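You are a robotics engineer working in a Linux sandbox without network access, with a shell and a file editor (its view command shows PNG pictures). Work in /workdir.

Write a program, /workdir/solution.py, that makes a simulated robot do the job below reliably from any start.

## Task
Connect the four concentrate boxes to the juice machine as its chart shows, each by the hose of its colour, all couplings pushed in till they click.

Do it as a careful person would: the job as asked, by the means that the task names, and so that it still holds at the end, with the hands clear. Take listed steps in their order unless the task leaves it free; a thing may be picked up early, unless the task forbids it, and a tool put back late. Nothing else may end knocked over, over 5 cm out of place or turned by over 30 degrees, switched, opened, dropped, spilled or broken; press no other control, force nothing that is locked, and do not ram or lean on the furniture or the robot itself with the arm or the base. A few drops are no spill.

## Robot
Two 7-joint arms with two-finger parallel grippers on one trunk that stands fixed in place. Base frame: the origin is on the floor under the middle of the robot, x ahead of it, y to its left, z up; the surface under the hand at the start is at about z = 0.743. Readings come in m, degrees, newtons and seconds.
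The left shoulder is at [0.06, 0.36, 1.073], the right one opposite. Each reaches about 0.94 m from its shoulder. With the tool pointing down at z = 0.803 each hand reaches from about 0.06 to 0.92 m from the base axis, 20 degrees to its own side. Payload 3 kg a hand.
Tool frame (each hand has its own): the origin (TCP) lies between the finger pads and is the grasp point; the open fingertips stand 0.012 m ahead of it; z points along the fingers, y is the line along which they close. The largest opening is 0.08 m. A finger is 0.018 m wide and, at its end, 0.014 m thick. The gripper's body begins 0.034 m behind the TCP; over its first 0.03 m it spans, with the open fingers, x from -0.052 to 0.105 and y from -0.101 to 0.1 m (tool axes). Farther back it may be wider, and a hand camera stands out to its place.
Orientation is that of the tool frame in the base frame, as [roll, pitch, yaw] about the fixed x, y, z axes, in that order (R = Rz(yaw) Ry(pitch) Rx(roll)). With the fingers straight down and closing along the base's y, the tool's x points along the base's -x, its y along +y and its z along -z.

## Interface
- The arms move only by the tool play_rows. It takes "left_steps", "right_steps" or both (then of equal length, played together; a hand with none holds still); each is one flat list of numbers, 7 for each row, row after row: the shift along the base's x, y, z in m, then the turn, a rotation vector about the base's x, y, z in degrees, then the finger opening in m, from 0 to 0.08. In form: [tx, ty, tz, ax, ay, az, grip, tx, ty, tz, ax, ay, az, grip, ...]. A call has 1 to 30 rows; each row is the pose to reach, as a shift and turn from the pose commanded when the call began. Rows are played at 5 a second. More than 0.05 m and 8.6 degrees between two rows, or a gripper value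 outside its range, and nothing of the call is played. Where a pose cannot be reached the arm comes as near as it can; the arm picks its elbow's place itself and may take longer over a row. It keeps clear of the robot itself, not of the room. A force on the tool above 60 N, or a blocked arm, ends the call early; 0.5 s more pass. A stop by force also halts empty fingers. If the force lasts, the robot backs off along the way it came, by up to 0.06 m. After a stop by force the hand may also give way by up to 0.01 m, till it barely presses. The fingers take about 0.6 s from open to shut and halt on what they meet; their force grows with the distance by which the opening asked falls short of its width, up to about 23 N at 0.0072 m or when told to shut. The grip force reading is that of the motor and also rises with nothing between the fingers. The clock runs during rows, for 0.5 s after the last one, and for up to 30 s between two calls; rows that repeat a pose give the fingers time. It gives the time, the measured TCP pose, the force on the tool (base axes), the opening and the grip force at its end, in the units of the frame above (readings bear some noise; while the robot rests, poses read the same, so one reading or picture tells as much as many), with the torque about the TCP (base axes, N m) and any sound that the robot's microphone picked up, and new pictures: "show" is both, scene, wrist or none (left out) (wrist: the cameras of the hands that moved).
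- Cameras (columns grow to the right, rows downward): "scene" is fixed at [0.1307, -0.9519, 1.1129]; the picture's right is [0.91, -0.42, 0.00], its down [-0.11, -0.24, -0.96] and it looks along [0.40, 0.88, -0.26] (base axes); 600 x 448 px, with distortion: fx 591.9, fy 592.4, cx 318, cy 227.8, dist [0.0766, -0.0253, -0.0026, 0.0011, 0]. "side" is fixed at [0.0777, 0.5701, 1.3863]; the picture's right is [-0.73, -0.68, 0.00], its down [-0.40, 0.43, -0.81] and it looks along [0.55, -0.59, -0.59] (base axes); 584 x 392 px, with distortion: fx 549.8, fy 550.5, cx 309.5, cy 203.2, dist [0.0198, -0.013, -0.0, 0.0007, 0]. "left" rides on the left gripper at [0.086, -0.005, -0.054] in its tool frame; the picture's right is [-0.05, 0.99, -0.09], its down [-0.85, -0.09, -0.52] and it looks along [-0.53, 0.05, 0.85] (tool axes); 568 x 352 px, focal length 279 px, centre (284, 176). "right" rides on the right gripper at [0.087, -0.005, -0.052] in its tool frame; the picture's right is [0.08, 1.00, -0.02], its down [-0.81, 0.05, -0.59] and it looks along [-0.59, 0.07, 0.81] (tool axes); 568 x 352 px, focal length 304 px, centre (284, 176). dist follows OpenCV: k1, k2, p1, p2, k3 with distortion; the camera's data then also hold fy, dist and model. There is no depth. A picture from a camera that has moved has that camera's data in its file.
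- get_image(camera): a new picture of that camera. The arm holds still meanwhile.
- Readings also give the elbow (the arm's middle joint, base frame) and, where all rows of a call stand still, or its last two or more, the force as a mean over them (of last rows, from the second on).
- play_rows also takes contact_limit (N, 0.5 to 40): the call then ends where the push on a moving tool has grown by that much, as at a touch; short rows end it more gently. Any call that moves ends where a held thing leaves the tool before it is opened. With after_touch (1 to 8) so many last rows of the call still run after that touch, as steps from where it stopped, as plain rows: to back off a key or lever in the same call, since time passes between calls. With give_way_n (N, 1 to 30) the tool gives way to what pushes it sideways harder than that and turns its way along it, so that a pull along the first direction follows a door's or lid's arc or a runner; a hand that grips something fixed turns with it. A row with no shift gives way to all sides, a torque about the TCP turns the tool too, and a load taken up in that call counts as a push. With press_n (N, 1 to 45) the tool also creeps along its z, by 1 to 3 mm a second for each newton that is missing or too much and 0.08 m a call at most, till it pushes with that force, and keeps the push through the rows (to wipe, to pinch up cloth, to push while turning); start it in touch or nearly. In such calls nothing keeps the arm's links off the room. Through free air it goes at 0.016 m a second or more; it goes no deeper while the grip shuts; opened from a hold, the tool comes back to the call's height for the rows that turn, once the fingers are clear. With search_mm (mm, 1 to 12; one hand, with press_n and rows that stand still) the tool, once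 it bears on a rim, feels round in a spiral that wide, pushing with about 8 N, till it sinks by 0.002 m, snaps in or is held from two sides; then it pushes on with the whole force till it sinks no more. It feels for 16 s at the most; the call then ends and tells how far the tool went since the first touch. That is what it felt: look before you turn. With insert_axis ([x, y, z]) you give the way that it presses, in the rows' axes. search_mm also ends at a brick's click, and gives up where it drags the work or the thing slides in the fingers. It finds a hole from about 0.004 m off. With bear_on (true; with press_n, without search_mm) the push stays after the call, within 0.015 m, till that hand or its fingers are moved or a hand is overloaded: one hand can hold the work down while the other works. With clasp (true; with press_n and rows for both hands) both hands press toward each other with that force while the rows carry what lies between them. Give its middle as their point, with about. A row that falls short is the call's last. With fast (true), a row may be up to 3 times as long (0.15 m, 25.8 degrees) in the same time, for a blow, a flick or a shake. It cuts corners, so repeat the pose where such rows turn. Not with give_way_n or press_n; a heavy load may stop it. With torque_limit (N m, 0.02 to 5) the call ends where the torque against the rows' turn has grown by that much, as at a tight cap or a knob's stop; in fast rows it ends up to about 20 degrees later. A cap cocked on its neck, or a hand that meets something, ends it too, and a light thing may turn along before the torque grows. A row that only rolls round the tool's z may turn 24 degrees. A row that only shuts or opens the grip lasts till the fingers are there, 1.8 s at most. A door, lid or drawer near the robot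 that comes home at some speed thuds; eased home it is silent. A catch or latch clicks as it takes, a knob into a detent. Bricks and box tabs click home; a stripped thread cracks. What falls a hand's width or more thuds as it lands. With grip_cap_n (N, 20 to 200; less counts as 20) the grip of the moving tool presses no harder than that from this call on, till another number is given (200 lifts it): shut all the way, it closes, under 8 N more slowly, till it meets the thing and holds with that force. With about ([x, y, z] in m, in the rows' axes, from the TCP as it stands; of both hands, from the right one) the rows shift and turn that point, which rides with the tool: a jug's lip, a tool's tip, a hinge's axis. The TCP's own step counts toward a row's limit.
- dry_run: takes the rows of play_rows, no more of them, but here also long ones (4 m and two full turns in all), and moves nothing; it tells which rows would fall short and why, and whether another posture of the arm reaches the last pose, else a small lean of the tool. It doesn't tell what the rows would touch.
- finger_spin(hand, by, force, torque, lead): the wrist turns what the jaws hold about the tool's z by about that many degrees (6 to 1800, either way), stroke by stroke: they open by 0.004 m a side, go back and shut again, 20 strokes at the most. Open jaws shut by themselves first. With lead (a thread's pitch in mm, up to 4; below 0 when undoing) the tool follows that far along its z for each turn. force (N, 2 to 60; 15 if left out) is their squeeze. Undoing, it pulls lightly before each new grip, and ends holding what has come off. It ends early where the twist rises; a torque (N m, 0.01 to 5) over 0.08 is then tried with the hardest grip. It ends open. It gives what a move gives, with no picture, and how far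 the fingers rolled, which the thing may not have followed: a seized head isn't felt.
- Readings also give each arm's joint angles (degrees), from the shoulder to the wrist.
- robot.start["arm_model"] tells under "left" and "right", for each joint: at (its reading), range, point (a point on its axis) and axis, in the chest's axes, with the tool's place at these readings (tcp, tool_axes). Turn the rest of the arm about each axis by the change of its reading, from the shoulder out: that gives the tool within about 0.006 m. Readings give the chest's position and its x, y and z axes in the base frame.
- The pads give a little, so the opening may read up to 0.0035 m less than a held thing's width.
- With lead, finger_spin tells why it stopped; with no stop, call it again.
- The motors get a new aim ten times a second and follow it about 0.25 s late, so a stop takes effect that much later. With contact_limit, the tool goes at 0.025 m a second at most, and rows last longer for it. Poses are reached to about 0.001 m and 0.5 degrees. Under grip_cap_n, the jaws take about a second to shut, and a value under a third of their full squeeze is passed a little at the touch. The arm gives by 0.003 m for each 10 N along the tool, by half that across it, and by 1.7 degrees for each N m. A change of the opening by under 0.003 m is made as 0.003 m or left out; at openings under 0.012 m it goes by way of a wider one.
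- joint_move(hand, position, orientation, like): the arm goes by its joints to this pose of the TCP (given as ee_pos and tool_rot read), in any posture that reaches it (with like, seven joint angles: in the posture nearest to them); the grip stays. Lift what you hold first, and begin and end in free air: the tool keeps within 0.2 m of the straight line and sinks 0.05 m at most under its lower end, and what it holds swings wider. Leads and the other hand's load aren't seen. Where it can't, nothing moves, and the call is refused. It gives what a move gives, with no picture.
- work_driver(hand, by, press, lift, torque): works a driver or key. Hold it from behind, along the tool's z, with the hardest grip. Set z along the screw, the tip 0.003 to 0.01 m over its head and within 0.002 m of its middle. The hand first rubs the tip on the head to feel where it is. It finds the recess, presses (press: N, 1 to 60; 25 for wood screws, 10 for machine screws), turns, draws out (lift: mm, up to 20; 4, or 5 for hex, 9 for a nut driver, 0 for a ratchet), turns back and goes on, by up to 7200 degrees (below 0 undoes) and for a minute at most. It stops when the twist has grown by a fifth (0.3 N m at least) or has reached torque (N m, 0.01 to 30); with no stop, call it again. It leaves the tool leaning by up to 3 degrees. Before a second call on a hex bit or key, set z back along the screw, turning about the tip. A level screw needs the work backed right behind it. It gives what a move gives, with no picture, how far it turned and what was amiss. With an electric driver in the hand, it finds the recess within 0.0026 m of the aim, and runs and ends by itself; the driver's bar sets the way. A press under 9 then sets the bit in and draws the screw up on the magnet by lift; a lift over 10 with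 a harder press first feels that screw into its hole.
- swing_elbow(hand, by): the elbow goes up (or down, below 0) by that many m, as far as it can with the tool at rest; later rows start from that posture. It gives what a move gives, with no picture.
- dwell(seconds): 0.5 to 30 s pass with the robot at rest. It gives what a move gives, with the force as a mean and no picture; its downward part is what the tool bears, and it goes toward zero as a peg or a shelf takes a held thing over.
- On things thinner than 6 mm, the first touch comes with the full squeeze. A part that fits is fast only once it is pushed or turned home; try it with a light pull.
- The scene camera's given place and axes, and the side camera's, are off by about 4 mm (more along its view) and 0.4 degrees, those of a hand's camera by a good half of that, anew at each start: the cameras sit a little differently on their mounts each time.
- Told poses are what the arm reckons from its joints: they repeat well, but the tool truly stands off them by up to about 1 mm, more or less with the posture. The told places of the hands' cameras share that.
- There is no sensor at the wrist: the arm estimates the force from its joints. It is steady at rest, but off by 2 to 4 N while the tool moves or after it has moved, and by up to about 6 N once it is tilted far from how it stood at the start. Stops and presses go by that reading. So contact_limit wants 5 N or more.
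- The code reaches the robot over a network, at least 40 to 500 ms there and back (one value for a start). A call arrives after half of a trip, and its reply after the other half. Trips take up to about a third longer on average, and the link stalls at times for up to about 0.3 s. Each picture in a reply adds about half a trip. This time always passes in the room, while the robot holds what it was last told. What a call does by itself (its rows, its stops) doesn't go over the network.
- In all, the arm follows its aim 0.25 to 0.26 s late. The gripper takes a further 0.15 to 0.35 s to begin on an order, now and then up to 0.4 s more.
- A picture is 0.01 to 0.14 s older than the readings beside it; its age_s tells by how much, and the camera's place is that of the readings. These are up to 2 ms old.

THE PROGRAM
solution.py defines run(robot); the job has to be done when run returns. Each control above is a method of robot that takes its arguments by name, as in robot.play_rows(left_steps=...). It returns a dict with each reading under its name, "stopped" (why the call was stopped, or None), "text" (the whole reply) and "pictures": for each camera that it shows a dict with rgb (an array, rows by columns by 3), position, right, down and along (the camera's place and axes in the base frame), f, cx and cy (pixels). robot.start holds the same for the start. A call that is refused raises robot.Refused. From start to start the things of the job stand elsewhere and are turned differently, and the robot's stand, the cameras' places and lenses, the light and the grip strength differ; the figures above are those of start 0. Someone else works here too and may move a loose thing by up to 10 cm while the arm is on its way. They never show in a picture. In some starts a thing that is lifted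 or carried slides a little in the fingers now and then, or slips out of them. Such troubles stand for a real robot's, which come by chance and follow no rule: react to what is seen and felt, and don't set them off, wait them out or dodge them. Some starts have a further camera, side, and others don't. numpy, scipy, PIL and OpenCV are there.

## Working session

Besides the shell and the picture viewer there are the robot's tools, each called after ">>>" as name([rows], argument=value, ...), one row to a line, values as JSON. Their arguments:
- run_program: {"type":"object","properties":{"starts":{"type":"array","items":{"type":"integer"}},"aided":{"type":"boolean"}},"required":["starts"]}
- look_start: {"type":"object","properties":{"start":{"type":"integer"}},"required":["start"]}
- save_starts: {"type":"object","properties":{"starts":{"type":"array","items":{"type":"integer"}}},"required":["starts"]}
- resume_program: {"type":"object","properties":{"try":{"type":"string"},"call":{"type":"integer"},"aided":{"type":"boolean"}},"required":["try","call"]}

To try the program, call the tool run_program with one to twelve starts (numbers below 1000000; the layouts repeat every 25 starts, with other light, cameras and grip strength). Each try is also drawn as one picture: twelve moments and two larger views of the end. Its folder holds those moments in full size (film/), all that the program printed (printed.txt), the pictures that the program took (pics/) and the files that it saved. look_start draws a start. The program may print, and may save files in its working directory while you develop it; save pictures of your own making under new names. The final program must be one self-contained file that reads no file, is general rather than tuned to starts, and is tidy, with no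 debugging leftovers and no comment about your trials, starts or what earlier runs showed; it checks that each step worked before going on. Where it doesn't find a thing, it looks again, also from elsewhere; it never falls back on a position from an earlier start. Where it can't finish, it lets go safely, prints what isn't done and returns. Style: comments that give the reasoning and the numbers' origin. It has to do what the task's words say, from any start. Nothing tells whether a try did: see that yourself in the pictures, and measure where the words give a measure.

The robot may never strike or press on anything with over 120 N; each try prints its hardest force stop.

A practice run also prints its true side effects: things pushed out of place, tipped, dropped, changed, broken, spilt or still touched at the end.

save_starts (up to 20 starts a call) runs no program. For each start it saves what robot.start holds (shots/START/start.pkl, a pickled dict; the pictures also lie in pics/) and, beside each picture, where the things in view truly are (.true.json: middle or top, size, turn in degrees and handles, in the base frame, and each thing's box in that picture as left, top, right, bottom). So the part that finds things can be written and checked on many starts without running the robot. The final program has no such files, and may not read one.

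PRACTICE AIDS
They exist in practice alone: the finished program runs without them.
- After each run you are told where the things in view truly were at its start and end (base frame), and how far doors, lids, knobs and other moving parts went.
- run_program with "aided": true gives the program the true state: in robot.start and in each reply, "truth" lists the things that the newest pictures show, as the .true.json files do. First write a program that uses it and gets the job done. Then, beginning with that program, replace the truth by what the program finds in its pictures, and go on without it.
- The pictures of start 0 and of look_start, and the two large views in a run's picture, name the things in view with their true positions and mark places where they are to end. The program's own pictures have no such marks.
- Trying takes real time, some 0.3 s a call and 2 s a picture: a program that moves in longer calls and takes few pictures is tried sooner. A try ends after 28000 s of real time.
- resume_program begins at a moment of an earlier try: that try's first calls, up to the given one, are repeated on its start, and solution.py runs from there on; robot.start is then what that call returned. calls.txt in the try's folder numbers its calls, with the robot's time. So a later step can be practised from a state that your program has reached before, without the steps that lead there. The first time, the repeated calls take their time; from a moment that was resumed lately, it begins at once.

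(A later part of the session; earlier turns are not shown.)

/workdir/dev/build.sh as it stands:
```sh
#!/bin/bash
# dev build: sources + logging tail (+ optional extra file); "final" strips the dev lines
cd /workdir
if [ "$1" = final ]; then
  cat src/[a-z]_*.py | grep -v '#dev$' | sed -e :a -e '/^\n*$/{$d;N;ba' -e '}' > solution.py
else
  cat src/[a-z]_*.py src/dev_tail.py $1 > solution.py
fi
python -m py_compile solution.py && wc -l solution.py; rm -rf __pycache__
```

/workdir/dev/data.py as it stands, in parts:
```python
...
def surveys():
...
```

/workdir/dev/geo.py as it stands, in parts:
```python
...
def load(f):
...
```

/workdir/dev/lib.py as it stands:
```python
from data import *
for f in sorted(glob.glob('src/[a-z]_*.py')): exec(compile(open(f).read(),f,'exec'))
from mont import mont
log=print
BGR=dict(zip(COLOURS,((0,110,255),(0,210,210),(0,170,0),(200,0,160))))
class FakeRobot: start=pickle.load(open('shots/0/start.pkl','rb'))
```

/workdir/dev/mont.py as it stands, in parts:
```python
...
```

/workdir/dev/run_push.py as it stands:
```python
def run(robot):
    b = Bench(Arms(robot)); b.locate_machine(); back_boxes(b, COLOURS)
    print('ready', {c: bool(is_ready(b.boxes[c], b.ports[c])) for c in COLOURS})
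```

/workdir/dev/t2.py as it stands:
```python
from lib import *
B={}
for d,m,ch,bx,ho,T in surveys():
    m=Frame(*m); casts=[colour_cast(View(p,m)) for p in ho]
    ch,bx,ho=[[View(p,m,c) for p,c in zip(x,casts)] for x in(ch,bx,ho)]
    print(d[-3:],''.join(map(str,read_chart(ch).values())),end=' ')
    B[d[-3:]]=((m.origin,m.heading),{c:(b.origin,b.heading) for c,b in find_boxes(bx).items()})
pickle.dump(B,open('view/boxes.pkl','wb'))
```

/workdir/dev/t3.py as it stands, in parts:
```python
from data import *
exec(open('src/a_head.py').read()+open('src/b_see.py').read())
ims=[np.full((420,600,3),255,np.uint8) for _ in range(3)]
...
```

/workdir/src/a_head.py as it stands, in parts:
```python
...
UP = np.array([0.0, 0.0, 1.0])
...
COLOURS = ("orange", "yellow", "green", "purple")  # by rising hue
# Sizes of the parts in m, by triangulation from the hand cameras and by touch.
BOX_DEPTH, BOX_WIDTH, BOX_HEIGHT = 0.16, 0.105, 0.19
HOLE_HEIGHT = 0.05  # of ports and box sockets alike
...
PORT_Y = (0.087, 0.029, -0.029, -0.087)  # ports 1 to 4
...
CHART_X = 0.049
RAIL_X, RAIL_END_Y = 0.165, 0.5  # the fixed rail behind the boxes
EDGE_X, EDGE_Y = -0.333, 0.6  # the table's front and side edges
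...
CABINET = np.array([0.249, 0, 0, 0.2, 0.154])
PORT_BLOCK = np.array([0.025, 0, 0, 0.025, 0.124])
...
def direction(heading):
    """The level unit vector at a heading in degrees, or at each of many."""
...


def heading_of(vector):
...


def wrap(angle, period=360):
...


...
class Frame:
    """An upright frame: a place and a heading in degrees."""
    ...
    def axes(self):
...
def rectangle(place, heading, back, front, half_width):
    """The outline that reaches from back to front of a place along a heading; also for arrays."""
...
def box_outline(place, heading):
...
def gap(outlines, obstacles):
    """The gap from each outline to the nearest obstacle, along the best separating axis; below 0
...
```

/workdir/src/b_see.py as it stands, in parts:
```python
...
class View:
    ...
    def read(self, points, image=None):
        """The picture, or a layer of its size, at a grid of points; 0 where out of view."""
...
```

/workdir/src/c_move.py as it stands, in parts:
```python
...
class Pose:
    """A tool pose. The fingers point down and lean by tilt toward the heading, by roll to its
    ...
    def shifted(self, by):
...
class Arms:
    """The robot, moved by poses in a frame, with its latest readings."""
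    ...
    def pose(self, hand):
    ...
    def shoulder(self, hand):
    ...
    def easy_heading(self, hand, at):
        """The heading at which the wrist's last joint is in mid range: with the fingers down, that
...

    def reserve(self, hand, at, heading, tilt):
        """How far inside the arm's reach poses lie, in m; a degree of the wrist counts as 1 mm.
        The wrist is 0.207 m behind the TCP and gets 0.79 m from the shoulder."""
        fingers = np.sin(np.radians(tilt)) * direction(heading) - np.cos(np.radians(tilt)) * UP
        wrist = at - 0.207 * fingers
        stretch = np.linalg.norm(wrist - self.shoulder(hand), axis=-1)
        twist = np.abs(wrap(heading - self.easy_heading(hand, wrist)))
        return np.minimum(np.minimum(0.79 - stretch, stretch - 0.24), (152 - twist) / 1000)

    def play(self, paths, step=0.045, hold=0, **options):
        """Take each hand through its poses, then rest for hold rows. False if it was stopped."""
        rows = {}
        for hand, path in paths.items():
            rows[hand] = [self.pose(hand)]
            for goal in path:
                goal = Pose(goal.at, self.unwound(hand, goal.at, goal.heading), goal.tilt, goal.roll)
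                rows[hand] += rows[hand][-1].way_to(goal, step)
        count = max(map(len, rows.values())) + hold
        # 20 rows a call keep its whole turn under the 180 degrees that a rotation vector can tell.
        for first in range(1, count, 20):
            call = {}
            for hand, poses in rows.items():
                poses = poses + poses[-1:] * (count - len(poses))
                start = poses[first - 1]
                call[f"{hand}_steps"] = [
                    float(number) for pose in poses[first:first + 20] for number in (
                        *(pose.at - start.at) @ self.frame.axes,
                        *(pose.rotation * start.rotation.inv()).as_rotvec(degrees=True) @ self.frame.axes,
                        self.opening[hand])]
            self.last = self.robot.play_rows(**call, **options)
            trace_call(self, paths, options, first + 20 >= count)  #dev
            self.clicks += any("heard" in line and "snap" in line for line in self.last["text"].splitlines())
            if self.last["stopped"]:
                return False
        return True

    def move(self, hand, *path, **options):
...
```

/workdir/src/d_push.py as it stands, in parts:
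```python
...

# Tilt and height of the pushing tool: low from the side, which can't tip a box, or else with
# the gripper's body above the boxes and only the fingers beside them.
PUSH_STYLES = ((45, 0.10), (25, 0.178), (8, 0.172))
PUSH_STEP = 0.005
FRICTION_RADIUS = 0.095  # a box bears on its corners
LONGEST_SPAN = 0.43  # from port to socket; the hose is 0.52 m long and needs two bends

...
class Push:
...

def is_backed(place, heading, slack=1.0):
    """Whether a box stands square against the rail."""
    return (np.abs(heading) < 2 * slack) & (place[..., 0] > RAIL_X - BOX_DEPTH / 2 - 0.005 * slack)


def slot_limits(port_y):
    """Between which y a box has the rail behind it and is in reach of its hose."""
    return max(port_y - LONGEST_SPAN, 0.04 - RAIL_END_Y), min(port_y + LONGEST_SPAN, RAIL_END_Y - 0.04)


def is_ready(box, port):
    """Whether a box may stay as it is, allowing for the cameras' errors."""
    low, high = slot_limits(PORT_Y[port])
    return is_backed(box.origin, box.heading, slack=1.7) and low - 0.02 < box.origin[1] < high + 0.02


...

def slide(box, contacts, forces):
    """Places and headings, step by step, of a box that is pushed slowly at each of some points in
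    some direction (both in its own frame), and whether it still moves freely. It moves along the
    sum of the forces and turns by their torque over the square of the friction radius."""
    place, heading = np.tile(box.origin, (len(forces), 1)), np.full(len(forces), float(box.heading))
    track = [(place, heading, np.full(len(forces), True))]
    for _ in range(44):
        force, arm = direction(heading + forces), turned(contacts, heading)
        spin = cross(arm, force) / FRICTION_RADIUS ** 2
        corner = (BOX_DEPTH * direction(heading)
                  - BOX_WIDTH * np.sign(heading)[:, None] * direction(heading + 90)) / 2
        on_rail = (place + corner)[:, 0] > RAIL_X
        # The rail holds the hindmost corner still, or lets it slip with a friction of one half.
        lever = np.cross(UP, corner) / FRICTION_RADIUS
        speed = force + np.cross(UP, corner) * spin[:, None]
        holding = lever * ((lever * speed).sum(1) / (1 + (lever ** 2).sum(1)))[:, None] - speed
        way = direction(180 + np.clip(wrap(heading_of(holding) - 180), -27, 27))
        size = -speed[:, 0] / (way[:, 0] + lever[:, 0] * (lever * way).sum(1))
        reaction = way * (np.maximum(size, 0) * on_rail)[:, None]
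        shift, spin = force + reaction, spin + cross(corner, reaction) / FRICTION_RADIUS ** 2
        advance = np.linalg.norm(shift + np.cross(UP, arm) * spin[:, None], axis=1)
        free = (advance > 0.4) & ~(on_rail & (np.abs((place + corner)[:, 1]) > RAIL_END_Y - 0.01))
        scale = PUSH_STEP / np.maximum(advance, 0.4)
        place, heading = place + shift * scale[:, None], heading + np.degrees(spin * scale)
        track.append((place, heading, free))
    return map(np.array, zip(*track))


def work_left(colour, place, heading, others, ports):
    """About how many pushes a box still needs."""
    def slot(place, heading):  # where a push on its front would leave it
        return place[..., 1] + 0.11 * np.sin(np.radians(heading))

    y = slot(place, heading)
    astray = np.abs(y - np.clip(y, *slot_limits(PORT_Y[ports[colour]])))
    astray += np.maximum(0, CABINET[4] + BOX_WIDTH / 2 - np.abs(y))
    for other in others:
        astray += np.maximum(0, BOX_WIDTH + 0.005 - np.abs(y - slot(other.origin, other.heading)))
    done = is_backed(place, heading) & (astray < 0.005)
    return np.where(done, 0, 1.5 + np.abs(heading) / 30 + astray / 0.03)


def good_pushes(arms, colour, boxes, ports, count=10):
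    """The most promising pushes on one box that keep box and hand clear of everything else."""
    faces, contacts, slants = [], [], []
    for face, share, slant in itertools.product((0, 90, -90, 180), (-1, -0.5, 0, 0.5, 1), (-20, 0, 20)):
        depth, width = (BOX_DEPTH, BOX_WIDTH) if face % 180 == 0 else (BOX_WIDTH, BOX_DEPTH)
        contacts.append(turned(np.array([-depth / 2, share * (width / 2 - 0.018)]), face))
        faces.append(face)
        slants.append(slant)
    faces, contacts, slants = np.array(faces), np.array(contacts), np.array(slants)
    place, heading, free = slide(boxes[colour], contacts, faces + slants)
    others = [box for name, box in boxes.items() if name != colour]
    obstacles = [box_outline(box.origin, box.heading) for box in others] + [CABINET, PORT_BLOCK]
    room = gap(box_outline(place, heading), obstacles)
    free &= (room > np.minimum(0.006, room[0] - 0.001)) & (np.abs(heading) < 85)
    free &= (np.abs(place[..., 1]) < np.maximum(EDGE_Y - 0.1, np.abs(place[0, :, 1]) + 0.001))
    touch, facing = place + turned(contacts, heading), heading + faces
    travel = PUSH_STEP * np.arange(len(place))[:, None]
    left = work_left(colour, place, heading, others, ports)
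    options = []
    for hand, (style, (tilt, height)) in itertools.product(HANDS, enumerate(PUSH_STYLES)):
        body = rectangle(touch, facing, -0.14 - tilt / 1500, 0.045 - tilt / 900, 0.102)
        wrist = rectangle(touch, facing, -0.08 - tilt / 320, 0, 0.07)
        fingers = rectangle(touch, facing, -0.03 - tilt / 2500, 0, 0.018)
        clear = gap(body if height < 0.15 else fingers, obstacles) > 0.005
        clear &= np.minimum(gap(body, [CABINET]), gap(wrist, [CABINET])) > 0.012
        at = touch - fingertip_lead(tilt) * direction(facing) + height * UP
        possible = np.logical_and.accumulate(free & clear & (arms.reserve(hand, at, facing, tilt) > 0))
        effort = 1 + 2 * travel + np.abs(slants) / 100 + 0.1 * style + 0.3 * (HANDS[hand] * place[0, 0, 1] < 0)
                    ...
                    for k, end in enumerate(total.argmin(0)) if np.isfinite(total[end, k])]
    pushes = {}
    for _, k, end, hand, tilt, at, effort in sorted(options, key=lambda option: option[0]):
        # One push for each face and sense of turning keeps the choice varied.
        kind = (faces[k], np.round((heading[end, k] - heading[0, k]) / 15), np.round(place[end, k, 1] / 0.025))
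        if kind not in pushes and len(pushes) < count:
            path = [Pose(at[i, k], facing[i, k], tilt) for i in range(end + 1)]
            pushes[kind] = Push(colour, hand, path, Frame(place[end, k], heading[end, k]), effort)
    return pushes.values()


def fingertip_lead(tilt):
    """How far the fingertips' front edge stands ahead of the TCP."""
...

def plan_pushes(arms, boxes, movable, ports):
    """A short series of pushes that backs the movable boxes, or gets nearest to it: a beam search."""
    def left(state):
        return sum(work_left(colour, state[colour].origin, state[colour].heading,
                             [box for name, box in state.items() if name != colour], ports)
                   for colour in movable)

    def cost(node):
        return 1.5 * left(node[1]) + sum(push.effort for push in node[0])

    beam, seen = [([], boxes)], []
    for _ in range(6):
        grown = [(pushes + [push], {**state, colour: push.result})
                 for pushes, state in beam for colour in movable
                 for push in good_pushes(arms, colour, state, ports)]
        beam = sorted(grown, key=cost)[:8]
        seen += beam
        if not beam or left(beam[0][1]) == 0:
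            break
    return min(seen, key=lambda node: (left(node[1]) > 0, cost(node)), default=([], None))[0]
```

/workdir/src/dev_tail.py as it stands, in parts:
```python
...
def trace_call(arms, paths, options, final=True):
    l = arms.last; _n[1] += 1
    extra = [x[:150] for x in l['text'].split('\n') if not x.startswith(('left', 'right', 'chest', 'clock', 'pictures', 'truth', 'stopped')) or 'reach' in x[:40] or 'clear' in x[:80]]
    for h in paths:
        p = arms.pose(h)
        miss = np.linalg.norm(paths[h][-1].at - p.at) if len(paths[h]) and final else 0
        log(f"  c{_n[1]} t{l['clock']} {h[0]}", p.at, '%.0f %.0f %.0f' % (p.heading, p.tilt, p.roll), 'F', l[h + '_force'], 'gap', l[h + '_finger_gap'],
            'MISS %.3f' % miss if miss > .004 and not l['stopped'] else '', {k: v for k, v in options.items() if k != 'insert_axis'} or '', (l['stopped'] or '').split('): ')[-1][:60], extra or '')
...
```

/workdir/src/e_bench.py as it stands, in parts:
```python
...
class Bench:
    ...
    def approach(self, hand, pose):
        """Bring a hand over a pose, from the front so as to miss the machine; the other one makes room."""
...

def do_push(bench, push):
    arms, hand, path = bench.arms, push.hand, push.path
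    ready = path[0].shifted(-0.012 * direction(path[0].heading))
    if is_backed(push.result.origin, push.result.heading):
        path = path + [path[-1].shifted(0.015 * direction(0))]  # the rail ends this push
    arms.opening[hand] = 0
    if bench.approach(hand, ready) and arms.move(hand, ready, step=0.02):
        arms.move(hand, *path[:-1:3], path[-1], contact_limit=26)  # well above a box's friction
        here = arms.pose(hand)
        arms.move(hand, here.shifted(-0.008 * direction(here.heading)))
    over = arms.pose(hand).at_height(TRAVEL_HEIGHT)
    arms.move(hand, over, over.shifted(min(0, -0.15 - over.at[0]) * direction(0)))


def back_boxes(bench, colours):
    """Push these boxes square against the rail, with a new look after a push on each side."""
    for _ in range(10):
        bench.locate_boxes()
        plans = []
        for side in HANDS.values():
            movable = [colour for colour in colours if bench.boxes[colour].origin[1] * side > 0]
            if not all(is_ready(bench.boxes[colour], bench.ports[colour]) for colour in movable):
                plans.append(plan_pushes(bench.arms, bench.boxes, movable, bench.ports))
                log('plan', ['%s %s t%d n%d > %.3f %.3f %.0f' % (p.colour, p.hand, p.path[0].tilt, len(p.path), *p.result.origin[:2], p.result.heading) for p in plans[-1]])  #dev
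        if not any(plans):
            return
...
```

```bash
cd /workdir
python - <<'EOF'
def sub(f,*pairs):
    s=open(f).read()
    for a,b in zip(pairs[::2],pairs[1::2]):
        assert s.count(a)==1,(f,a,s.count(a)); s=s.replace(a,b)
    open(f,'w').write(s)
open('dev/ed.py','w').write('''def sub(f,*pairs):
    f='src/'+f if '/' not in f else f
    s=open(f).read()
    for a,b in zip(pairs[::2],pairs[1::2]):
        assert s.count(a)==1,(f,a,s.count(a)); s=s.replace(a,b)
    open(f,'w').write(s)
def between(f,a,b,new):
    """replace from a up to (not including) b"""
    f='src/'+f; s=open(f).read(); assert s.count(a)==1,(a,s.count(a)); i=s.index(a); j=s.index(b,i+len(a)) if b else len(s)
    open(f,'w').write(s[:i]+new+s[j:])
''')
import sys; sys.path.insert(0,'dev')
from ed import *
sub('a_head.py','0.165, 0.5 ','0.162, 0.46 ','0.16, 0.105, 0.19','0.16, 0.105, 0.188')
between('c_move.py','    def reserve(','    def play(','''    def reserve(self, hand, at, heading, tilt):
        """How far inside the arm's reach poses lie, in m; a degree of the wrist counts as 1 mm.
        The lengths and angles are those of the arm's model, with the elbow up."""
        lean = np.radians(tilt)
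        flange = at - 0.207 * (np.sin(lean) * direction(heading) - np.cos(lean) * UP)
        twist = np.abs(wrap(heading - self.easy_heading(hand, flange)))
        span = flange - self.shoulder(hand)
        outward = np.arctan(np.tan(lean) * np.cos(np.radians(heading - heading_of(span))))
        ahead = np.hypot(span[..., 0], span[..., 1]) - 0.088 * np.cos(outward)
        down = 0.088 * np.sin(outward) - span[..., 2]
        stretch = np.hypot(ahead, down)  # to the wrist, by an upper arm of 0.327 and a forearm of 0.393
        slope = np.arctan2(down, ahead) + np.arccos(np.minimum(1, (stretch + 0.0475 / stretch) / 0.786))
        bend = np.degrees(slope + outward) + 12 - 90  # backward, from the forearm's axis
        return np.min([0.703 - stretch, stretch - 0.22, (152 - twist) / 1000, (28 - bend) / 1000], 0)

''')
between('d_push.py','# Tilt and height of the pushing','PUSH_STEP =','''# Tilt and height of the pushing tool: low, or else with the gripper's body above the boxes and
# only the fingers beside them. A push above 0.1 m could tip a box over its long edge.
PUSH_STYLES = ((42, 0.10), (42, 0.14), (25, 0.178), (8, 0.172))
''')
sub('d_push.py','LONGEST_SPAN = 0.43','LONGEST_SPAN = 0.44','0.04 - RAIL_END_Y), min(port_y + LONGEST_SPAN, RAIL_END_Y - 0.04)','0.025 - RAIL_END_Y), min(port_y + LONGEST_SPAN, RAIL_END_Y - 0.025)',
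'''def is_backed(place, heading, slack=1.0):''','''def is_backed(place, heading, turn=2, play=0.005):''',
'''(np.abs(heading) < 2 * slack) & (place[..., 0] > RAIL_X - BOX_DEPTH / 2 - 0.005 * slack)''','''(np.abs(heading) < turn) & (place[..., 0] > RAIL_X - BOX_DEPTH / 2 - play)''',
'''slack=1.7) and low - 0.02 < box.origin[1] < high + 0.02''','''3.5, 0.015) and low - 0.012 < box.origin[1] < high + 0.012''',
'''        on_rail = (place + corner)[:, 0] > RAIL_X
''','''        # Where that corner is past the rail's end, the end meets the box's back, or else its side.
        past = np.maximum(0, np.abs((place + corner)[:, 1]) - RAIL_END_Y + 0.008) * np.sign(place[:, 1])
        corner -= past[:, None] * direction(heading + 90)
        on_rail = (place + corner)[:, 0] > RAIL_X
''','''~(on_rail & (np.abs((place + corner)[:, 1]) > RAIL_END_Y - 0.01))''','''~(on_rail & (past * heading > 0))''')
between('d_push.py','''    options = []
''','''    return pushes.values()''','''    hand = "left" if boxes[colour].origin[1] > 0 else "right"
    options = []
    for (tilt, height), skew in itertools.product(PUSH_STYLES, (-30, 0, 30)):
        aim = facing + skew
        # A skewed hand touches with one corner of its fingertips, 0.012 m to the side.
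        at = touch - fingertip_lead(tilt) * direction(aim) + 0.012 * np.sign(skew) * direction(aim + 90) + height * UP
        body = rectangle(at, aim, -0.125 - tilt / 1500, body_lead(tilt), 0.102)
        wrist = rectangle(at, aim, -0.07 - tilt / 320, 0, 0.07)
        fingers = rectangle(at, aim, -0.03 - tilt / 2500, 0.012, 0.018)
        clear = gap(body if height < 0.17 else fingers, obstacles) > 0.005
        clear &= np.minimum(gap(body, [CABINET]), gap(wrist, [CABINET])) > 0.012
        clear &= (height <= 0.1) | (faces == 0)
        if skew and height < 0.17:
            clear &= gap(body, [box_outline(place, heading)]) > 0.003
        possible = np.logical_and.accumulate(free & clear & (arms.reserve(hand, at, aim, tilt) > 0))
        effort = 1 + 2 * travel + (np.abs(slants) + abs(skew)) / 100 + 2 * (height - 0.1)
        # Pushes shorter than the cameras' error might not touch at all.
        total = np.where(possible & ((travel > 0.012) | (left == 0)), left + effort, np.inf)
        options += [(total[end, k], k, end, at, aim, tilt, effort[end, k])
                    for k, end in enumerate(total.argmin(0)) if np.isfinite(total[end, k])]
    pushes = {}
    for _, k, end, at, aim, tilt, effort in sorted(options, key=lambda option: option[0]):
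        # One push for each face and sense of turning keeps the choice varied.
        kind = (faces[k], np.round((heading[end, k] - heading[0, k]) / 15), np.round(place[end, k, 1] / 0.025))
        if kind not in pushes and len(pushes) < count:
            path = [Pose(at[i, k], aim[i, k], tilt) for i in range(end + 1)]
            pushes[kind] = Push(colour, hand, path, Frame(place[end, k], heading[end, k]), effort)
''')
sub('d_push.py','''def plan_pushes(''','''def body_lead(tilt):
    """The same for the gripper's body; its foremost edge was found by touch."""
    return 0.052 * np.cos(np.radians(tilt)) - 0.044 * np.sin(np.radians(tilt))


def plan_pushes(''')
EOF
python dev/t2.py >/dev/null; python dev/t4.py
```

```text
200 || oL t42>1 gL t25>0 || yR t42>-22 yR t8>-1 pR t42>-1 2.1s
202 || oL t42>16 oL t8>1 gL t42>0 || yR t42>-1 pR t8>-1 1.9s
204 || gL t25>1 oL t8>-1 || yR t42>0 yR t42>0 pR t42>0 2.1s
206 || gL t8>0 FAIL || pR t42>0 yR t42>-10 yR t42>0 4.4s
208 || gL t42>0 FAIL || yR t42>-44 pR t42>1 yR t42>-40 yR t8>0 5.2s
213 || gL t42>1 FAIL || yR t8>-1 pR t42>-1 1.6s
216 || oL t42>20 oL t42>1 FAIL || yR t42>-28 yR t8>-1 pR t42>0 4.7s
218 || gL t42>0 oL t42>1 || yR t8>1 pR t42>0 0.9s
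219 || oL t42>25 gL t42>-1 oL t42>1 || yR t42>-12 yR t8>-1 pR t42>1 2.8s
220 || oL t42>14 oL t42>1 gL t42>1 || pR t42>0 yR t42>1 2.0s
222 || oL t8>0 gL t42>0 || yR t42>-3 yR t42>-1 pR t42>0 2.1s
224 || gL t25>0 FAIL || yR t42>-26 pR t8>0 yR t8>32 yR t42>1 5.5s
301 || oL t42>14 oL t42>1 gL t42>0 || pR t42>0 yR t8>0 1.9s
305 || oL t8>0 gL t42>0 gL t42>0 || pR t42>0 FAIL 4.6s
307 || gL t42>0 oL t42>-1 || pR t25>-1 yR t42>1 1.3s
309 || oL t42>0 gL t42>0 || yR t42>0 pR t42>0 1.5s
310 || gL t42>-1 oL t42>0 || pR t25>1 yR t42>1 1.5s
311 || oL t8>0 gL t42>0 || yR t42>-1 pR t8>0 1.3s
312 || gL t42>0 oL t42>0 || pR t8>0 yR t42>1 1.5s
314 || oL t42>5 gL t25>0 oL t42>0 || yR t42>0 yR t42>0 pR t42>-1 2.8s
315 || oL t42>1 gL t42>1 || pR t8>1 yR t42>0 4.0s
317 || gL t25>0 oL t42>1 || pR t42>-1 yR t42>0 1.2s
321 || oL t42>27 oL t8>1 gL t42>0 || pR t42>-1 yR t42>1 2.2s
```

```bash
cd /workdir && cat > dev/t6.py <<'EOF'
from lib import *
B=pickle.load(open('view/boxes.pkl','rb'))
for k,c in(('206','orange'),('208','orange'),('213','orange'),('224','orange'),('305','yellow'),('216','green')):
    m,bs=B[k]; a=Arms(FakeRobot); a.frame=Frame(*m); boxes={c:Frame(*b) for c,b in bs.items()}; ports=dict(zip(COLOURS,(1,2,3,0)))
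    print(k,m[0].round(2),m[1],{c[0]:(*b.origin[:2].round(3).tolist(),int(b.heading)) for c,b in boxes.items()})
    for p in list(good_pushes(a,c,boxes,ports))[:6]: print('   t%d z%.2f h%d n%d > %.3f %.3f %d  left %.1f'%(p.path[0].tilt,p.path[0].at[2],p.path[0].heading,len(p.path),*p.result.origin[:2],p.result.heading,work_left(c,p.result.origin,p.result.heading,[b for n,b in boxes.items() if n!=c],ports)))
EOF
python dev/t6.py
```

```text
206 [ 0.72 -0.01  0.74] 0.5 {'o': (0.039, 0.473, 60), 'y': (0.049, -0.457, -32), 'g': (0.029, 0.272, 25), 'p': (0.013, -0.244, -10)}
208 [0.72 0.02 0.74] 2.0 {'o': (0.016, 0.42, -56), 'y': (-0.002, -0.453, -77), 'g': (0.048, 0.213, 3), 'p': (0.032, -0.227, 7)}
   t42 z0.10 h34 n4 > 0.028 0.427 -58  left 3.5
   t42 z0.10 h-56 n4 > 0.024 0.409 -53  left 3.5
   t42 z0.10 h-56 n4 > 0.026 0.413 -59  left 3.8
213 [ 0.8  -0.13  0.75] 0.5 {'o': (0.067, 0.478, 25), 'y': (0.02, -0.398, 12), 'g': (0.009, 0.232, 1), 'p': (0.024, -0.222, -30)}
224 [ 0.71 -0.07  0.73] 1.5 {'o': (0.034, 0.406, -45), 'y': (0.045, -0.455, -42), 'g': (0.02, 0.206, 28), 'p': (0.038, -0.275, -10)}
   t42 z0.14 h-45 n21 > 0.071 0.352 -20  left 4.0
   t42 z0.10 h-45 n19 > 0.070 0.357 -23  left 4.1
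   t42 z0.10 h45 n4 > 0.041 0.413 -49  left 4.4
   t42 z0.10 h-45 n4 > 0.044 0.396 -43  left 4.5
   t42 z0.10 h45 n4 > 0.045 0.411 -48  left 4.4
305 [ 0.74 -0.12  0.75] -2.0 {'o': (0.034, 0.384, 26), 'y': (0.014, -0.423, 51), 'g': (-0.0, 0.222, -5), 'p': (0.045, -0.239, 2)}
   t42 z0.10 h-39 n4 > 0.022 -0.429 55  left 3.6
   t42 z0.10 h51 n4 > 0.022 -0.413 48  left 3.6
   t42 z0.10 h51 n4 > 0.023 -0.412 49  left 3.7
216 [ 0.8  -0.13  0.75] -4.5 {'o': (-0.024, 0.447, 39), 'y': (0.016, -0.402, -45), 'g': (0.06, 0.259, -51), 'p': (0.02, -0.231, -23)}
   t42 z0.10 h39 n4 > 0.068 0.265 -55  left 4.4
```

```bash
cd /workdir && python - <<'EOF'
import sys; sys.path.insert(0,'dev')
from ed import *
sub('d_push.py','''        corner = (BOX_DEPTH * direction(heading)
                  - BOX_WIDTH * np.sign(heading)[:, None] * direction(heading + 90)) / 2
        # Where that corner is past the rail's end, the end meets the box's back, or else its side.
        past = np.maximum(0, np.abs((place + corner)[:, 1]) - RAIL_END_Y + 0.008) * np.sign(place[:, 1])
        corner -= past[:, None] * direction(heading + 90)
''','''        corner = hind_corner(heading)
        # With that corner past the rail's end, the end meets the box's back, or nothing stops it.
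        past = np.maximum(0, np.abs((place + corner)[:, 1]) - RAIL_END_Y + 0.008) * np.sign(place[:, 1])
        missed = past * heading > 0
        corner -= (past * ~missed)[:, None] * direction(heading + 90)
''','''(np.maximum(size, 0) * on_rail)''','''(np.maximum(size, 0) * (on_rail & ~missed))''',
'''~(on_rail & (past * heading > 0))''','''~(on_rail & missed & (speed[:, 0] > 0))''',
'''def slide(''','''def hind_corner(heading):
    """From a box's middle to its corner nearest to the rail."""
    return (BOX_DEPTH * direction(heading) + BOX_WIDTH * direction(heading - np.copysign(90, heading))) / 2


def slide(''',
'''    def slot(place, heading):  # where a push on its front would leave it
        return place[..., 1] + 0.11 * np.sin(np.radians(heading))
''','''    def slot(place, heading):  # pushed on its front, it slides to the rail and turns about its corner
        x, y, _ = np.moveaxis(place + hind_corner(heading), -1, 0)
        return y + (RAIL_X - x) * np.sin(np.radians(heading)) + np.copysign(BOX_WIDTH / 2, heading)
''','(-20, 0, 20)','(-25, 0, 25)')
EOF
python dev/t4.py | grep -E "FAIL|^(206|208|213|224|305|315|216)"; python dev/t6.py | grep -A4 -E "^(213|216|206)"
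```

```text
206 || oL t42>43 gL t8>0 FAIL || pR t42>0 yR t42>-18 yR t8>-1 5.2s
208 || oL t42>-58 gL t42>0 oL t42>-1 || yR t42>-44 pR t42>1 yR t42>-40 yR t8>0 yR t42>-1 4.4s
213 || oL t42>22 gL t42>1 oL t42>0 || pR t25>-1 yR t8>-1 1.9s
216 || oL t42>20 oL t42>1 FAIL || yR t42>-28 yR t8>-1 pR t42>0 5.3s
224 || oL t42>-54 gL t42>0 FAIL || yR t42>-22 yR t42>-14 yR t8>-1 pR t42>0 5.9s
305 || oL t8>0 gL t42>0 gL t42>0 || pR t25>0 yR t42>51 yR t42>1 3.0s
315 || oL t42>1 gL t42>1 || pR t8>1 yR t42>-28 yR t42>-41 yR t8>0 3.0s
206 [ 0.72 -0.01  0.74] 0.5 {'o': (0.039, 0.473, 60), 'y': (0.049, -0.457, -32), 'g': (0.029, 0.272, 25), 'p': (0.013, -0.244, -10)}
   t42 z0.10 h-30 n12 > 0.069 0.451 45  left 5.9
   t42 z0.10 h-30 n12 > 0.070 0.466 43  left 6.3
   t42 z0.10 h-30 n9 > 0.057 0.444 52  left 6.7
   t42 z0.10 h-30 n9 > 0.076 0.468 54  left 7.3
--
213 [ 0.8  -0.13  0.75] 0.5 {'o': (0.067, 0.478, 25), 'y': (0.02, -0.398, 12), 'g': (0.009, 0.232, 1), 'p': (0.024, -0.222, -30)}
   t42 z0.10 h-65 n17 > 0.065 0.398 22  left 2.2
224 [ 0.71 -0.07  0.73] 1.5 {'o': (0.034, 0.406, -45), 'y': (0.045, -0.455, -42), 'g': (0.02, 0.206, 28), 'p': (0.038, -0.275, -10)}
   t42 z0.10 h-45 n19 > 0.070 0.357 -23  left 4.3
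   t42 z0.14 h-45 n21 > 0.071 0.352 -20  left 4.2
--
216 [ 0.8  -0.13  0.75] -4.5 {'o': (-0.024, 0.447, 39), 'y': (0.016, -0.402, -45), 'g': (0.06, 0.259, -51), 'p': (0.02, -0.231, -23)}
   t42 z0.10 h39 n4 > 0.068 0.265 -55  left 4.5
```

```bash
cd /workdir && python - <<'EOF'
import sys; sys.path.insert(0,'dev')
from ed import *
sub('d_push.py','(-25, 0, 25)','(-36, -18, 0, 18, 36)','(0, 90, -90, 180)','(0, 90, -90)',
'''    obstacles = [box_outline(box.origin, box.heading) for box in others] + [CABINET, PORT_BLOCK]
    room = gap(box_outline(place, heading), obstacles)''','''    obstacles = [box_outline(box.origin, box.heading) for box in others] + [CABINET]
    room = gap(box_outline(place, heading), obstacles + [PORT_BLOCK])''','(np.abs(slants) + abs(skew)) / 100','(np.abs(slants) + abs(skew)) / 150')
EOF
python dev/t4.py; python dev/t6.py | grep -A6 -E "^(216)"
```

```text
200 || gL t42>0 oL t42>1 || yR t42>-22 yR t8>-1 pR t42>-1 2.5s
202 || oL t42>16 oL t8>1 gL t42>0 || yR t42>-1 pR t8>-1 2.2s
204 || oL t8>-1 gL t25>1 || yR t42>0 yR t42>0 pR t42>0 2.5s
206 || gL t8>0 oL t42>44 FAIL || pR t42>0 yR t42>-9 yR t42>-1 5.5s
208 || oL t42>-60 gL t42>0 oL t42>0 || yR t42>-44 pR t42>1 yR t42>-39 yR t8>0 3.9s
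213 || gL t42>1 oL t42>28 oL t8>1 || pR t8>0 yR t42>-1 2.3s
216 || oL t42>20 oL t42>1 FAIL || yR t42>-28 yR t8>-1 pR t42>0 5.3s
218 || gL t42>0 oL t42>1 || yR t8>1 pR t42>0 1.0s
219 || oL t42>25 gL t42>-1 oL t42>1 || yR t42>-12 yR t8>-1 pR t42>1 3.1s
220 || oL t42>10 oL t42>1 gL t42>1 || pR t42>0 yR t42>1 2.1s
222 || gL t42>0 oL t42>0 || pR t42>0 yR t42>0 1.7s
224 || oL t42>-49 gL t42>0 FAIL || yR t42>-22 yR t8>0 pR t42>0 yR t42>-3 yR t42>-1 7.2s
301 || oL t42>14 oL t42>1 gL t42>0 || pR t25>0 yR t42>1 2.1s
305 || oL t8>0 gL t42>0 || pR t25>0 yR t42>51 yR t42>1 2.4s
307 || gL t42>0 oL t42>-1 || pR t42>0 yR t42>1 1.5s
309 || oL t42>0 gL t42>0 || yR t42>0 pR t42>0 1.7s
310 || gL t42>-1 oL t42>0 || pR t42>1 yR t42>1 1.7s
311 || gL t25>0 oL t42>-1 || yR t42>-1 pR t42>0 1.4s
312 || gL t42>0 oL t42>0 || pR t8>0 yR t42>1 1.7s
314 || oL t42>0 gL t42>0 || yR t42>0 yR t42>0 pR t42>-1 2.3s
315 || oL t42>1 gL t42>1 || pR t42>1 yR t42>-28 yR t42>-40 yR t8>0 3.0s
317 || gL t42>0 oL t42>1 || pR t42>-1 yR t42>0 1.3s
321 || oL t42>27 gL t42>1 oL t8>1 || pR t42>-1 yR t42>1 2.2s
216 [ 0.8  -0.13  0.75] -4.5 {'o': (-0.024, 0.447, 39), 'y': (0.016, -0.402, -45), 'g': (0.06, 0.259, -51), 'p': (0.02, -0.231, -23)}
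   t42 z0.10 h39 n4 > 0.068 0.265 -55  left 4.5
   t42 z0.10 h39 n4 > 0.074 0.259 -52  left 4.3
   t8 z0.17 h-51 n4 > 0.071 0.256 -54  left 4.6
```

```bash
cd /workdir && python - <<'EOF'
import sys; sys.path.insert(0,'dev')
from ed import *
between('d_push.py','''    y = slot(place, heading)
''','''    return np.where(done''','''    y = slot(place, heading)
    allowed = np.clip(np.copysign(np.maximum(np.abs(y), CABINET[4] + BOX_WIDTH / 2), y), *slot_limits(ports[colour]))
    astray = np.abs(y - allowed)
    done = is_backed(place, heading) & (astray < 0.005)
    for other in others:  # a box that still has to turn needs more room
        astray += np.maximum(0, BOX_WIDTH + np.abs(heading) / 1200 - np.abs(allowed - slot(other.origin, other.heading)))
''')
sub('d_push.py','def slot_limits(port_y):','def slot_limits(port):','''    return max(port_y - LONGEST_SPAN, 0.025 - RAIL_END_Y), min(port_y + LONGEST_SPAN, RAIL_END_Y - 0.025)''',
'''    return np.clip(PORT_Y[port] + np.array([-1, 1]) * LONGEST_SPAN, 0.025 - RAIL_END_Y, RAIL_END_Y - 0.025)''','slot_limits(PORT_Y[port])','slot_limits(port)')
EOF
python dev/t4.py
```

```text
200 || gL t42>0 oL t42>1 || yR t42>-22 yR t8>-1 pR t42>-1 2.3s
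202 || oL t42>16 oL t8>1 gL t42>0 || yR t42>-1 pR t8>-1 2.1s
204 || oL t8>-1 gL t25>1 || yR t42>0 yR t42>0 pR t42>0 2.3s
206 || gL t8>0 oL t42>44 FAIL || pR t42>0 yR t42>-9 yR t42>-1 5.2s
208 || gL t42>0 oL t42>-56 oL t42>-1 || yR t42>-44 pR t42>1 yR t42>-39 yR t8>0 3.9s
213 || gL t42>1 oL t42>28 oL t8>1 || yR t8>-1 pR t42>-1 2.2s
216 || oL t42>20 oL t42>1 FAIL || yR t42>-28 yR t8>-1 pR t42>0 5.2s
218 || gL t42>0 oL t42>1 || yR t8>1 pR t42>0 1.0s
219 || oL t42>25 gL t42>-1 oL t42>1 || yR t42>-12 yR t8>-1 pR t42>1 3.0s
220 || oL t42>10 oL t42>1 gL t42>1 || pR t42>0 yR t42>1 2.1s
222 || gL t42>1 oL t42>0 || pR t42>0 yR t42>0 1.7s
224 || gL t25>1 FAIL || yR t42>-22 yR t8>0 pR t42>0 yR t42>-3 yR t42>-1 6.7s
301 || oL t42>14 oL t42>1 gL t42>0 || pR t42>0 yR t42>29 FAIL 4.9s
305 || oL t8>0 gL t42>0 || pR t42>0 yR t42>56 yR t42>1 2.4s
307 || gL t42>0 oL t42>-1 || pR t42>0 yR t42>1 1.5s
309 || oL t42>0 gL t42>0 || yR t42>0 pR t42>0 1.6s
310 || gL t42>-1 oL t42>0 || pR t42>1 yR t42>1 1.6s
311 || oL t8>0 gL t42>0 || yR t42>-1 pR t42>0 1.4s
312 || gL t42>0 oL t42>0 || pR t8>0 yR t42>1 1.7s
314 || oL t42>0 gL t42>0 || yR t42>0 yR t42>0 pR t42>-1 2.4s
315 || oL t42>1 gL t42>1 || pR t42>1 yR t42>-28 yR t42>-40 yR t8>0 3.1s
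317 || gL t42>0 oL t42>1 || pR t42>-1 yR t42>0 1.3s
321 || oL t42>27 gL t42>1 oL t8>1 || pR t42>-1 yR t42>1 2.3s
```

```bash
cd /workdir && cat > dev/t6.py <<'EOF'
from lib import *
B=pickle.load(open('view/boxes.pkl','rb'))
for k,mv in(('206',('orange','green')),('224',('orange','green')),('301',('yellow','purple'))):
    m,bs=B[k]; a=Arms(FakeRobot); a.frame=Frame(*m); boxes={c:Frame(*b) for c,b in bs.items()}; ports=dict(zip(COLOURS,(1,2,3,0)))
    print(k,m[0].round(2),m[1],{c[0]:(*boxes[c].origin[:2].round(3).tolist(),int(boxes[c].heading)) for c in mv})
    sh=lambda p:'%s t%d z%.2f h%d n%d > %.3f %.3f %d  left %.1f'%(p.colour[0],p.path[0].tilt,p.path[0].at[2],p.path[0].heading,len(p.path),*p.result.origin[:2],p.result.heading,work_left(p.colour,p.result.origin,p.result.heading,[b for n,b in boxes.items() if n!=p.colour],ports))
    for p in list(good_pushes(a,mv[1],boxes,ports))[:5]: print('    first',sh(p))
    for p in plan_pushes(a,boxes,mv,ports): print('  plan',sh(p)); boxes[p.colour]=p.result
    for p in list(good_pushes(a,mv[0],boxes,ports))[:4]: print('    then',sh(p))
EOF
python dev/t6.py
```

```text
206 [ 0.72 -0.01  0.74] 0.5 {'o': (0.039, 0.473, 60), 'g': (0.029, 0.272, 25)}
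    first g t8 z0.17 h25 n21 > 0.083 0.310 0  left 0.0
    first g t8 z0.17 h25 n22 > 0.084 0.318 1  left 0.0
    first g t42 z0.10 h25 n20 > 0.077 0.318 7  left 1.8
    first g t42 z0.10 h25 n15 > 0.076 0.296 10  left 1.8
    first g t42 z0.10 h25 n4 > 0.042 0.278 26  left 2.4
  plan g t8 z0.17 h25 n21 > 0.083 0.310 0  left 0.0
  plan o t42 z0.10 h-30 n12 > 0.070 0.462 44  left 6.7
224 [ 0.71 -0.07  0.73] 1.5 {'o': (0.034, 0.406, -45), 'g': (0.02, 0.206, 28)}
    first g t25 z0.18 h28 n23 > 0.081 0.248 1  left 0.0
    first g t8 z0.17 h28 n10 > 0.055 0.221 19  left 4.4
    first g t42 z0.10 h28 n15 > 0.050 0.251 11  left 4.5
    first g t25 z0.18 h28 n11 > 0.063 0.226 22  left 4.9
    first g t25 z0.18 h58 n4 > 0.033 0.212 26  left 5.3
  plan g t25 z0.18 h28 n23 > 0.081 0.248 1  left 0.0
    then o t42 z0.10 h45 n4 > 0.048 0.408 -46  left 5.6
    then o t42 z0.10 h45 n4 > 0.041 0.413 -49  left 5.9
    then o t42 z0.10 h-45 n4 > 0.048 0.403 -46  left 5.8
301 [ 0.72 -0.11  0.74] -5.5 {'y': (0.036, -0.396, 39), 'p': (0.05, -0.227, 0)}
    first p t42 z0.14 h0 n7 > 0.080 -0.227 0  left 0.0
  plan p t42 z0.14 h0 n7 > 0.080 -0.227 0  left 0.0
  plan y t42 z0.10 h39 n11 > 0.067 -0.371 29  left 3.5
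    then y t42 z0.10 h29 n4 > 0.067 -0.379 34  left 3.8
```

```bash
cd /workdir && python - <<'EOF'
import sys; sys.path.insert(0,'dev')
from ed import *
sub('d_push.py','''    room = gap(box_outline(place, heading), obstacles + [PORT_BLOCK])
    free &= (room > np.minimum(0.006, room[0] - 0.001)) & (np.abs(heading) < 85)
''','''    # Where there is no other way, a box may nudge its neighbour aside or glance off the machine.
    overlap = np.maximum.accumulate(np.maximum(0, 0.004 - gap(box_outline(place, heading), obstacles + [PORT_BLOCK])))
    free &= (overlap < 0.035) & (np.abs(heading) < 85)
''','''+ 2 * (height - 0.1)''','''+ 2 * (height - 0.1) + overlap / 0.025''','np.abs(heading) / 1200','np.abs(heading) / 3000')
between('e_bench.py','def do_push(','''    over = arms.pose(hand).at_height''','''def do_push(bench, push):
    arms, hand, path = bench.arms, push.hand, push.path
    ready = path[0].shifted(-0.017 * direction(path[0].heading))  # twice the cameras' error
    arms.opening[hand] = 0
    if bench.approach(hand, ready) and arms.move(hand, ready, step=0.02):
        moving = arms.move(hand, *path[:-1:3], path[-1], contact_limit=24)  # above a box's friction
        if moving and np.linalg.norm(arms.pose(hand).at - path[-1].at) > 0.004:
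            arms.move(hand, path[-1], contact_limit=12)  # the arm gave under the load
        if is_backed(push.result.origin, push.result.heading) and abs(path[-1].heading) < 45:
            arms.move(hand, hold=12, press_n=24, give_way_n=4, insert_axis=list(arms.frame.axes[0]))
        here = arms.pose(hand)
        arms.move(hand, here.shifted(-0.015 * direction(here.heading)), step=0.005)
''')
sub('e_bench.py','''            movable = [colour for colour in colours if bench.boxes[colour].origin[1] * side > 0]
            if not all(is_ready(bench.boxes[colour], bench.ports[colour]) for colour in movable):
''','''            movable = [colour for colour in colours if bench.boxes[colour].origin[1] * side > 0
                       and not is_ready(bench.boxes[colour], bench.ports[colour])]
            if movable:
''','range(10)','range(7)')
sub('dev_tail.py',"'truth', 'stopped')","'truth', 'stop')")
EOF
python dev/t4.py | grep -E "FAIL|^(206|208|213|224|305|315|216|301)"; dev/build.sh dev/run_push.py
```

```text
206 || oL t42>41 oL t8>0 oL t42>0 gL t42>0 || pR t42>0 yR t42>-9 yR t42>-1 4.0s
208 || gL t42>0 oL t42>-1 || yR t42>-44 pR t42>1 yR t42>-38 yR t8>-1 3.2s
213 || gL t42>1 oL t42>28 oL t8>1 || yR t8>-1 pR t42>-1 2.3s
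216 || oL t42>19 oL t42>1 FAIL || yR t42>-26 yR t8>0 pR t42>0 5.5s
224 || gL t25>1 oL t42>0 || yR t42>-24 yR t8>0 pR t42>0 2.6s
301 || oL t42>14 oL t42>1 gL t42>0 || pR t42>0 yR t42>1 2.6s
305 || oL t8>0 gL t42>-1 || pR t42>0 yR t42>1 1.8s
315 || oL t42>1 gL t42>1 || pR t42>1 yR t42>-28 yR t42>-40 yR t8>0 3.2s
782 solution.py
```

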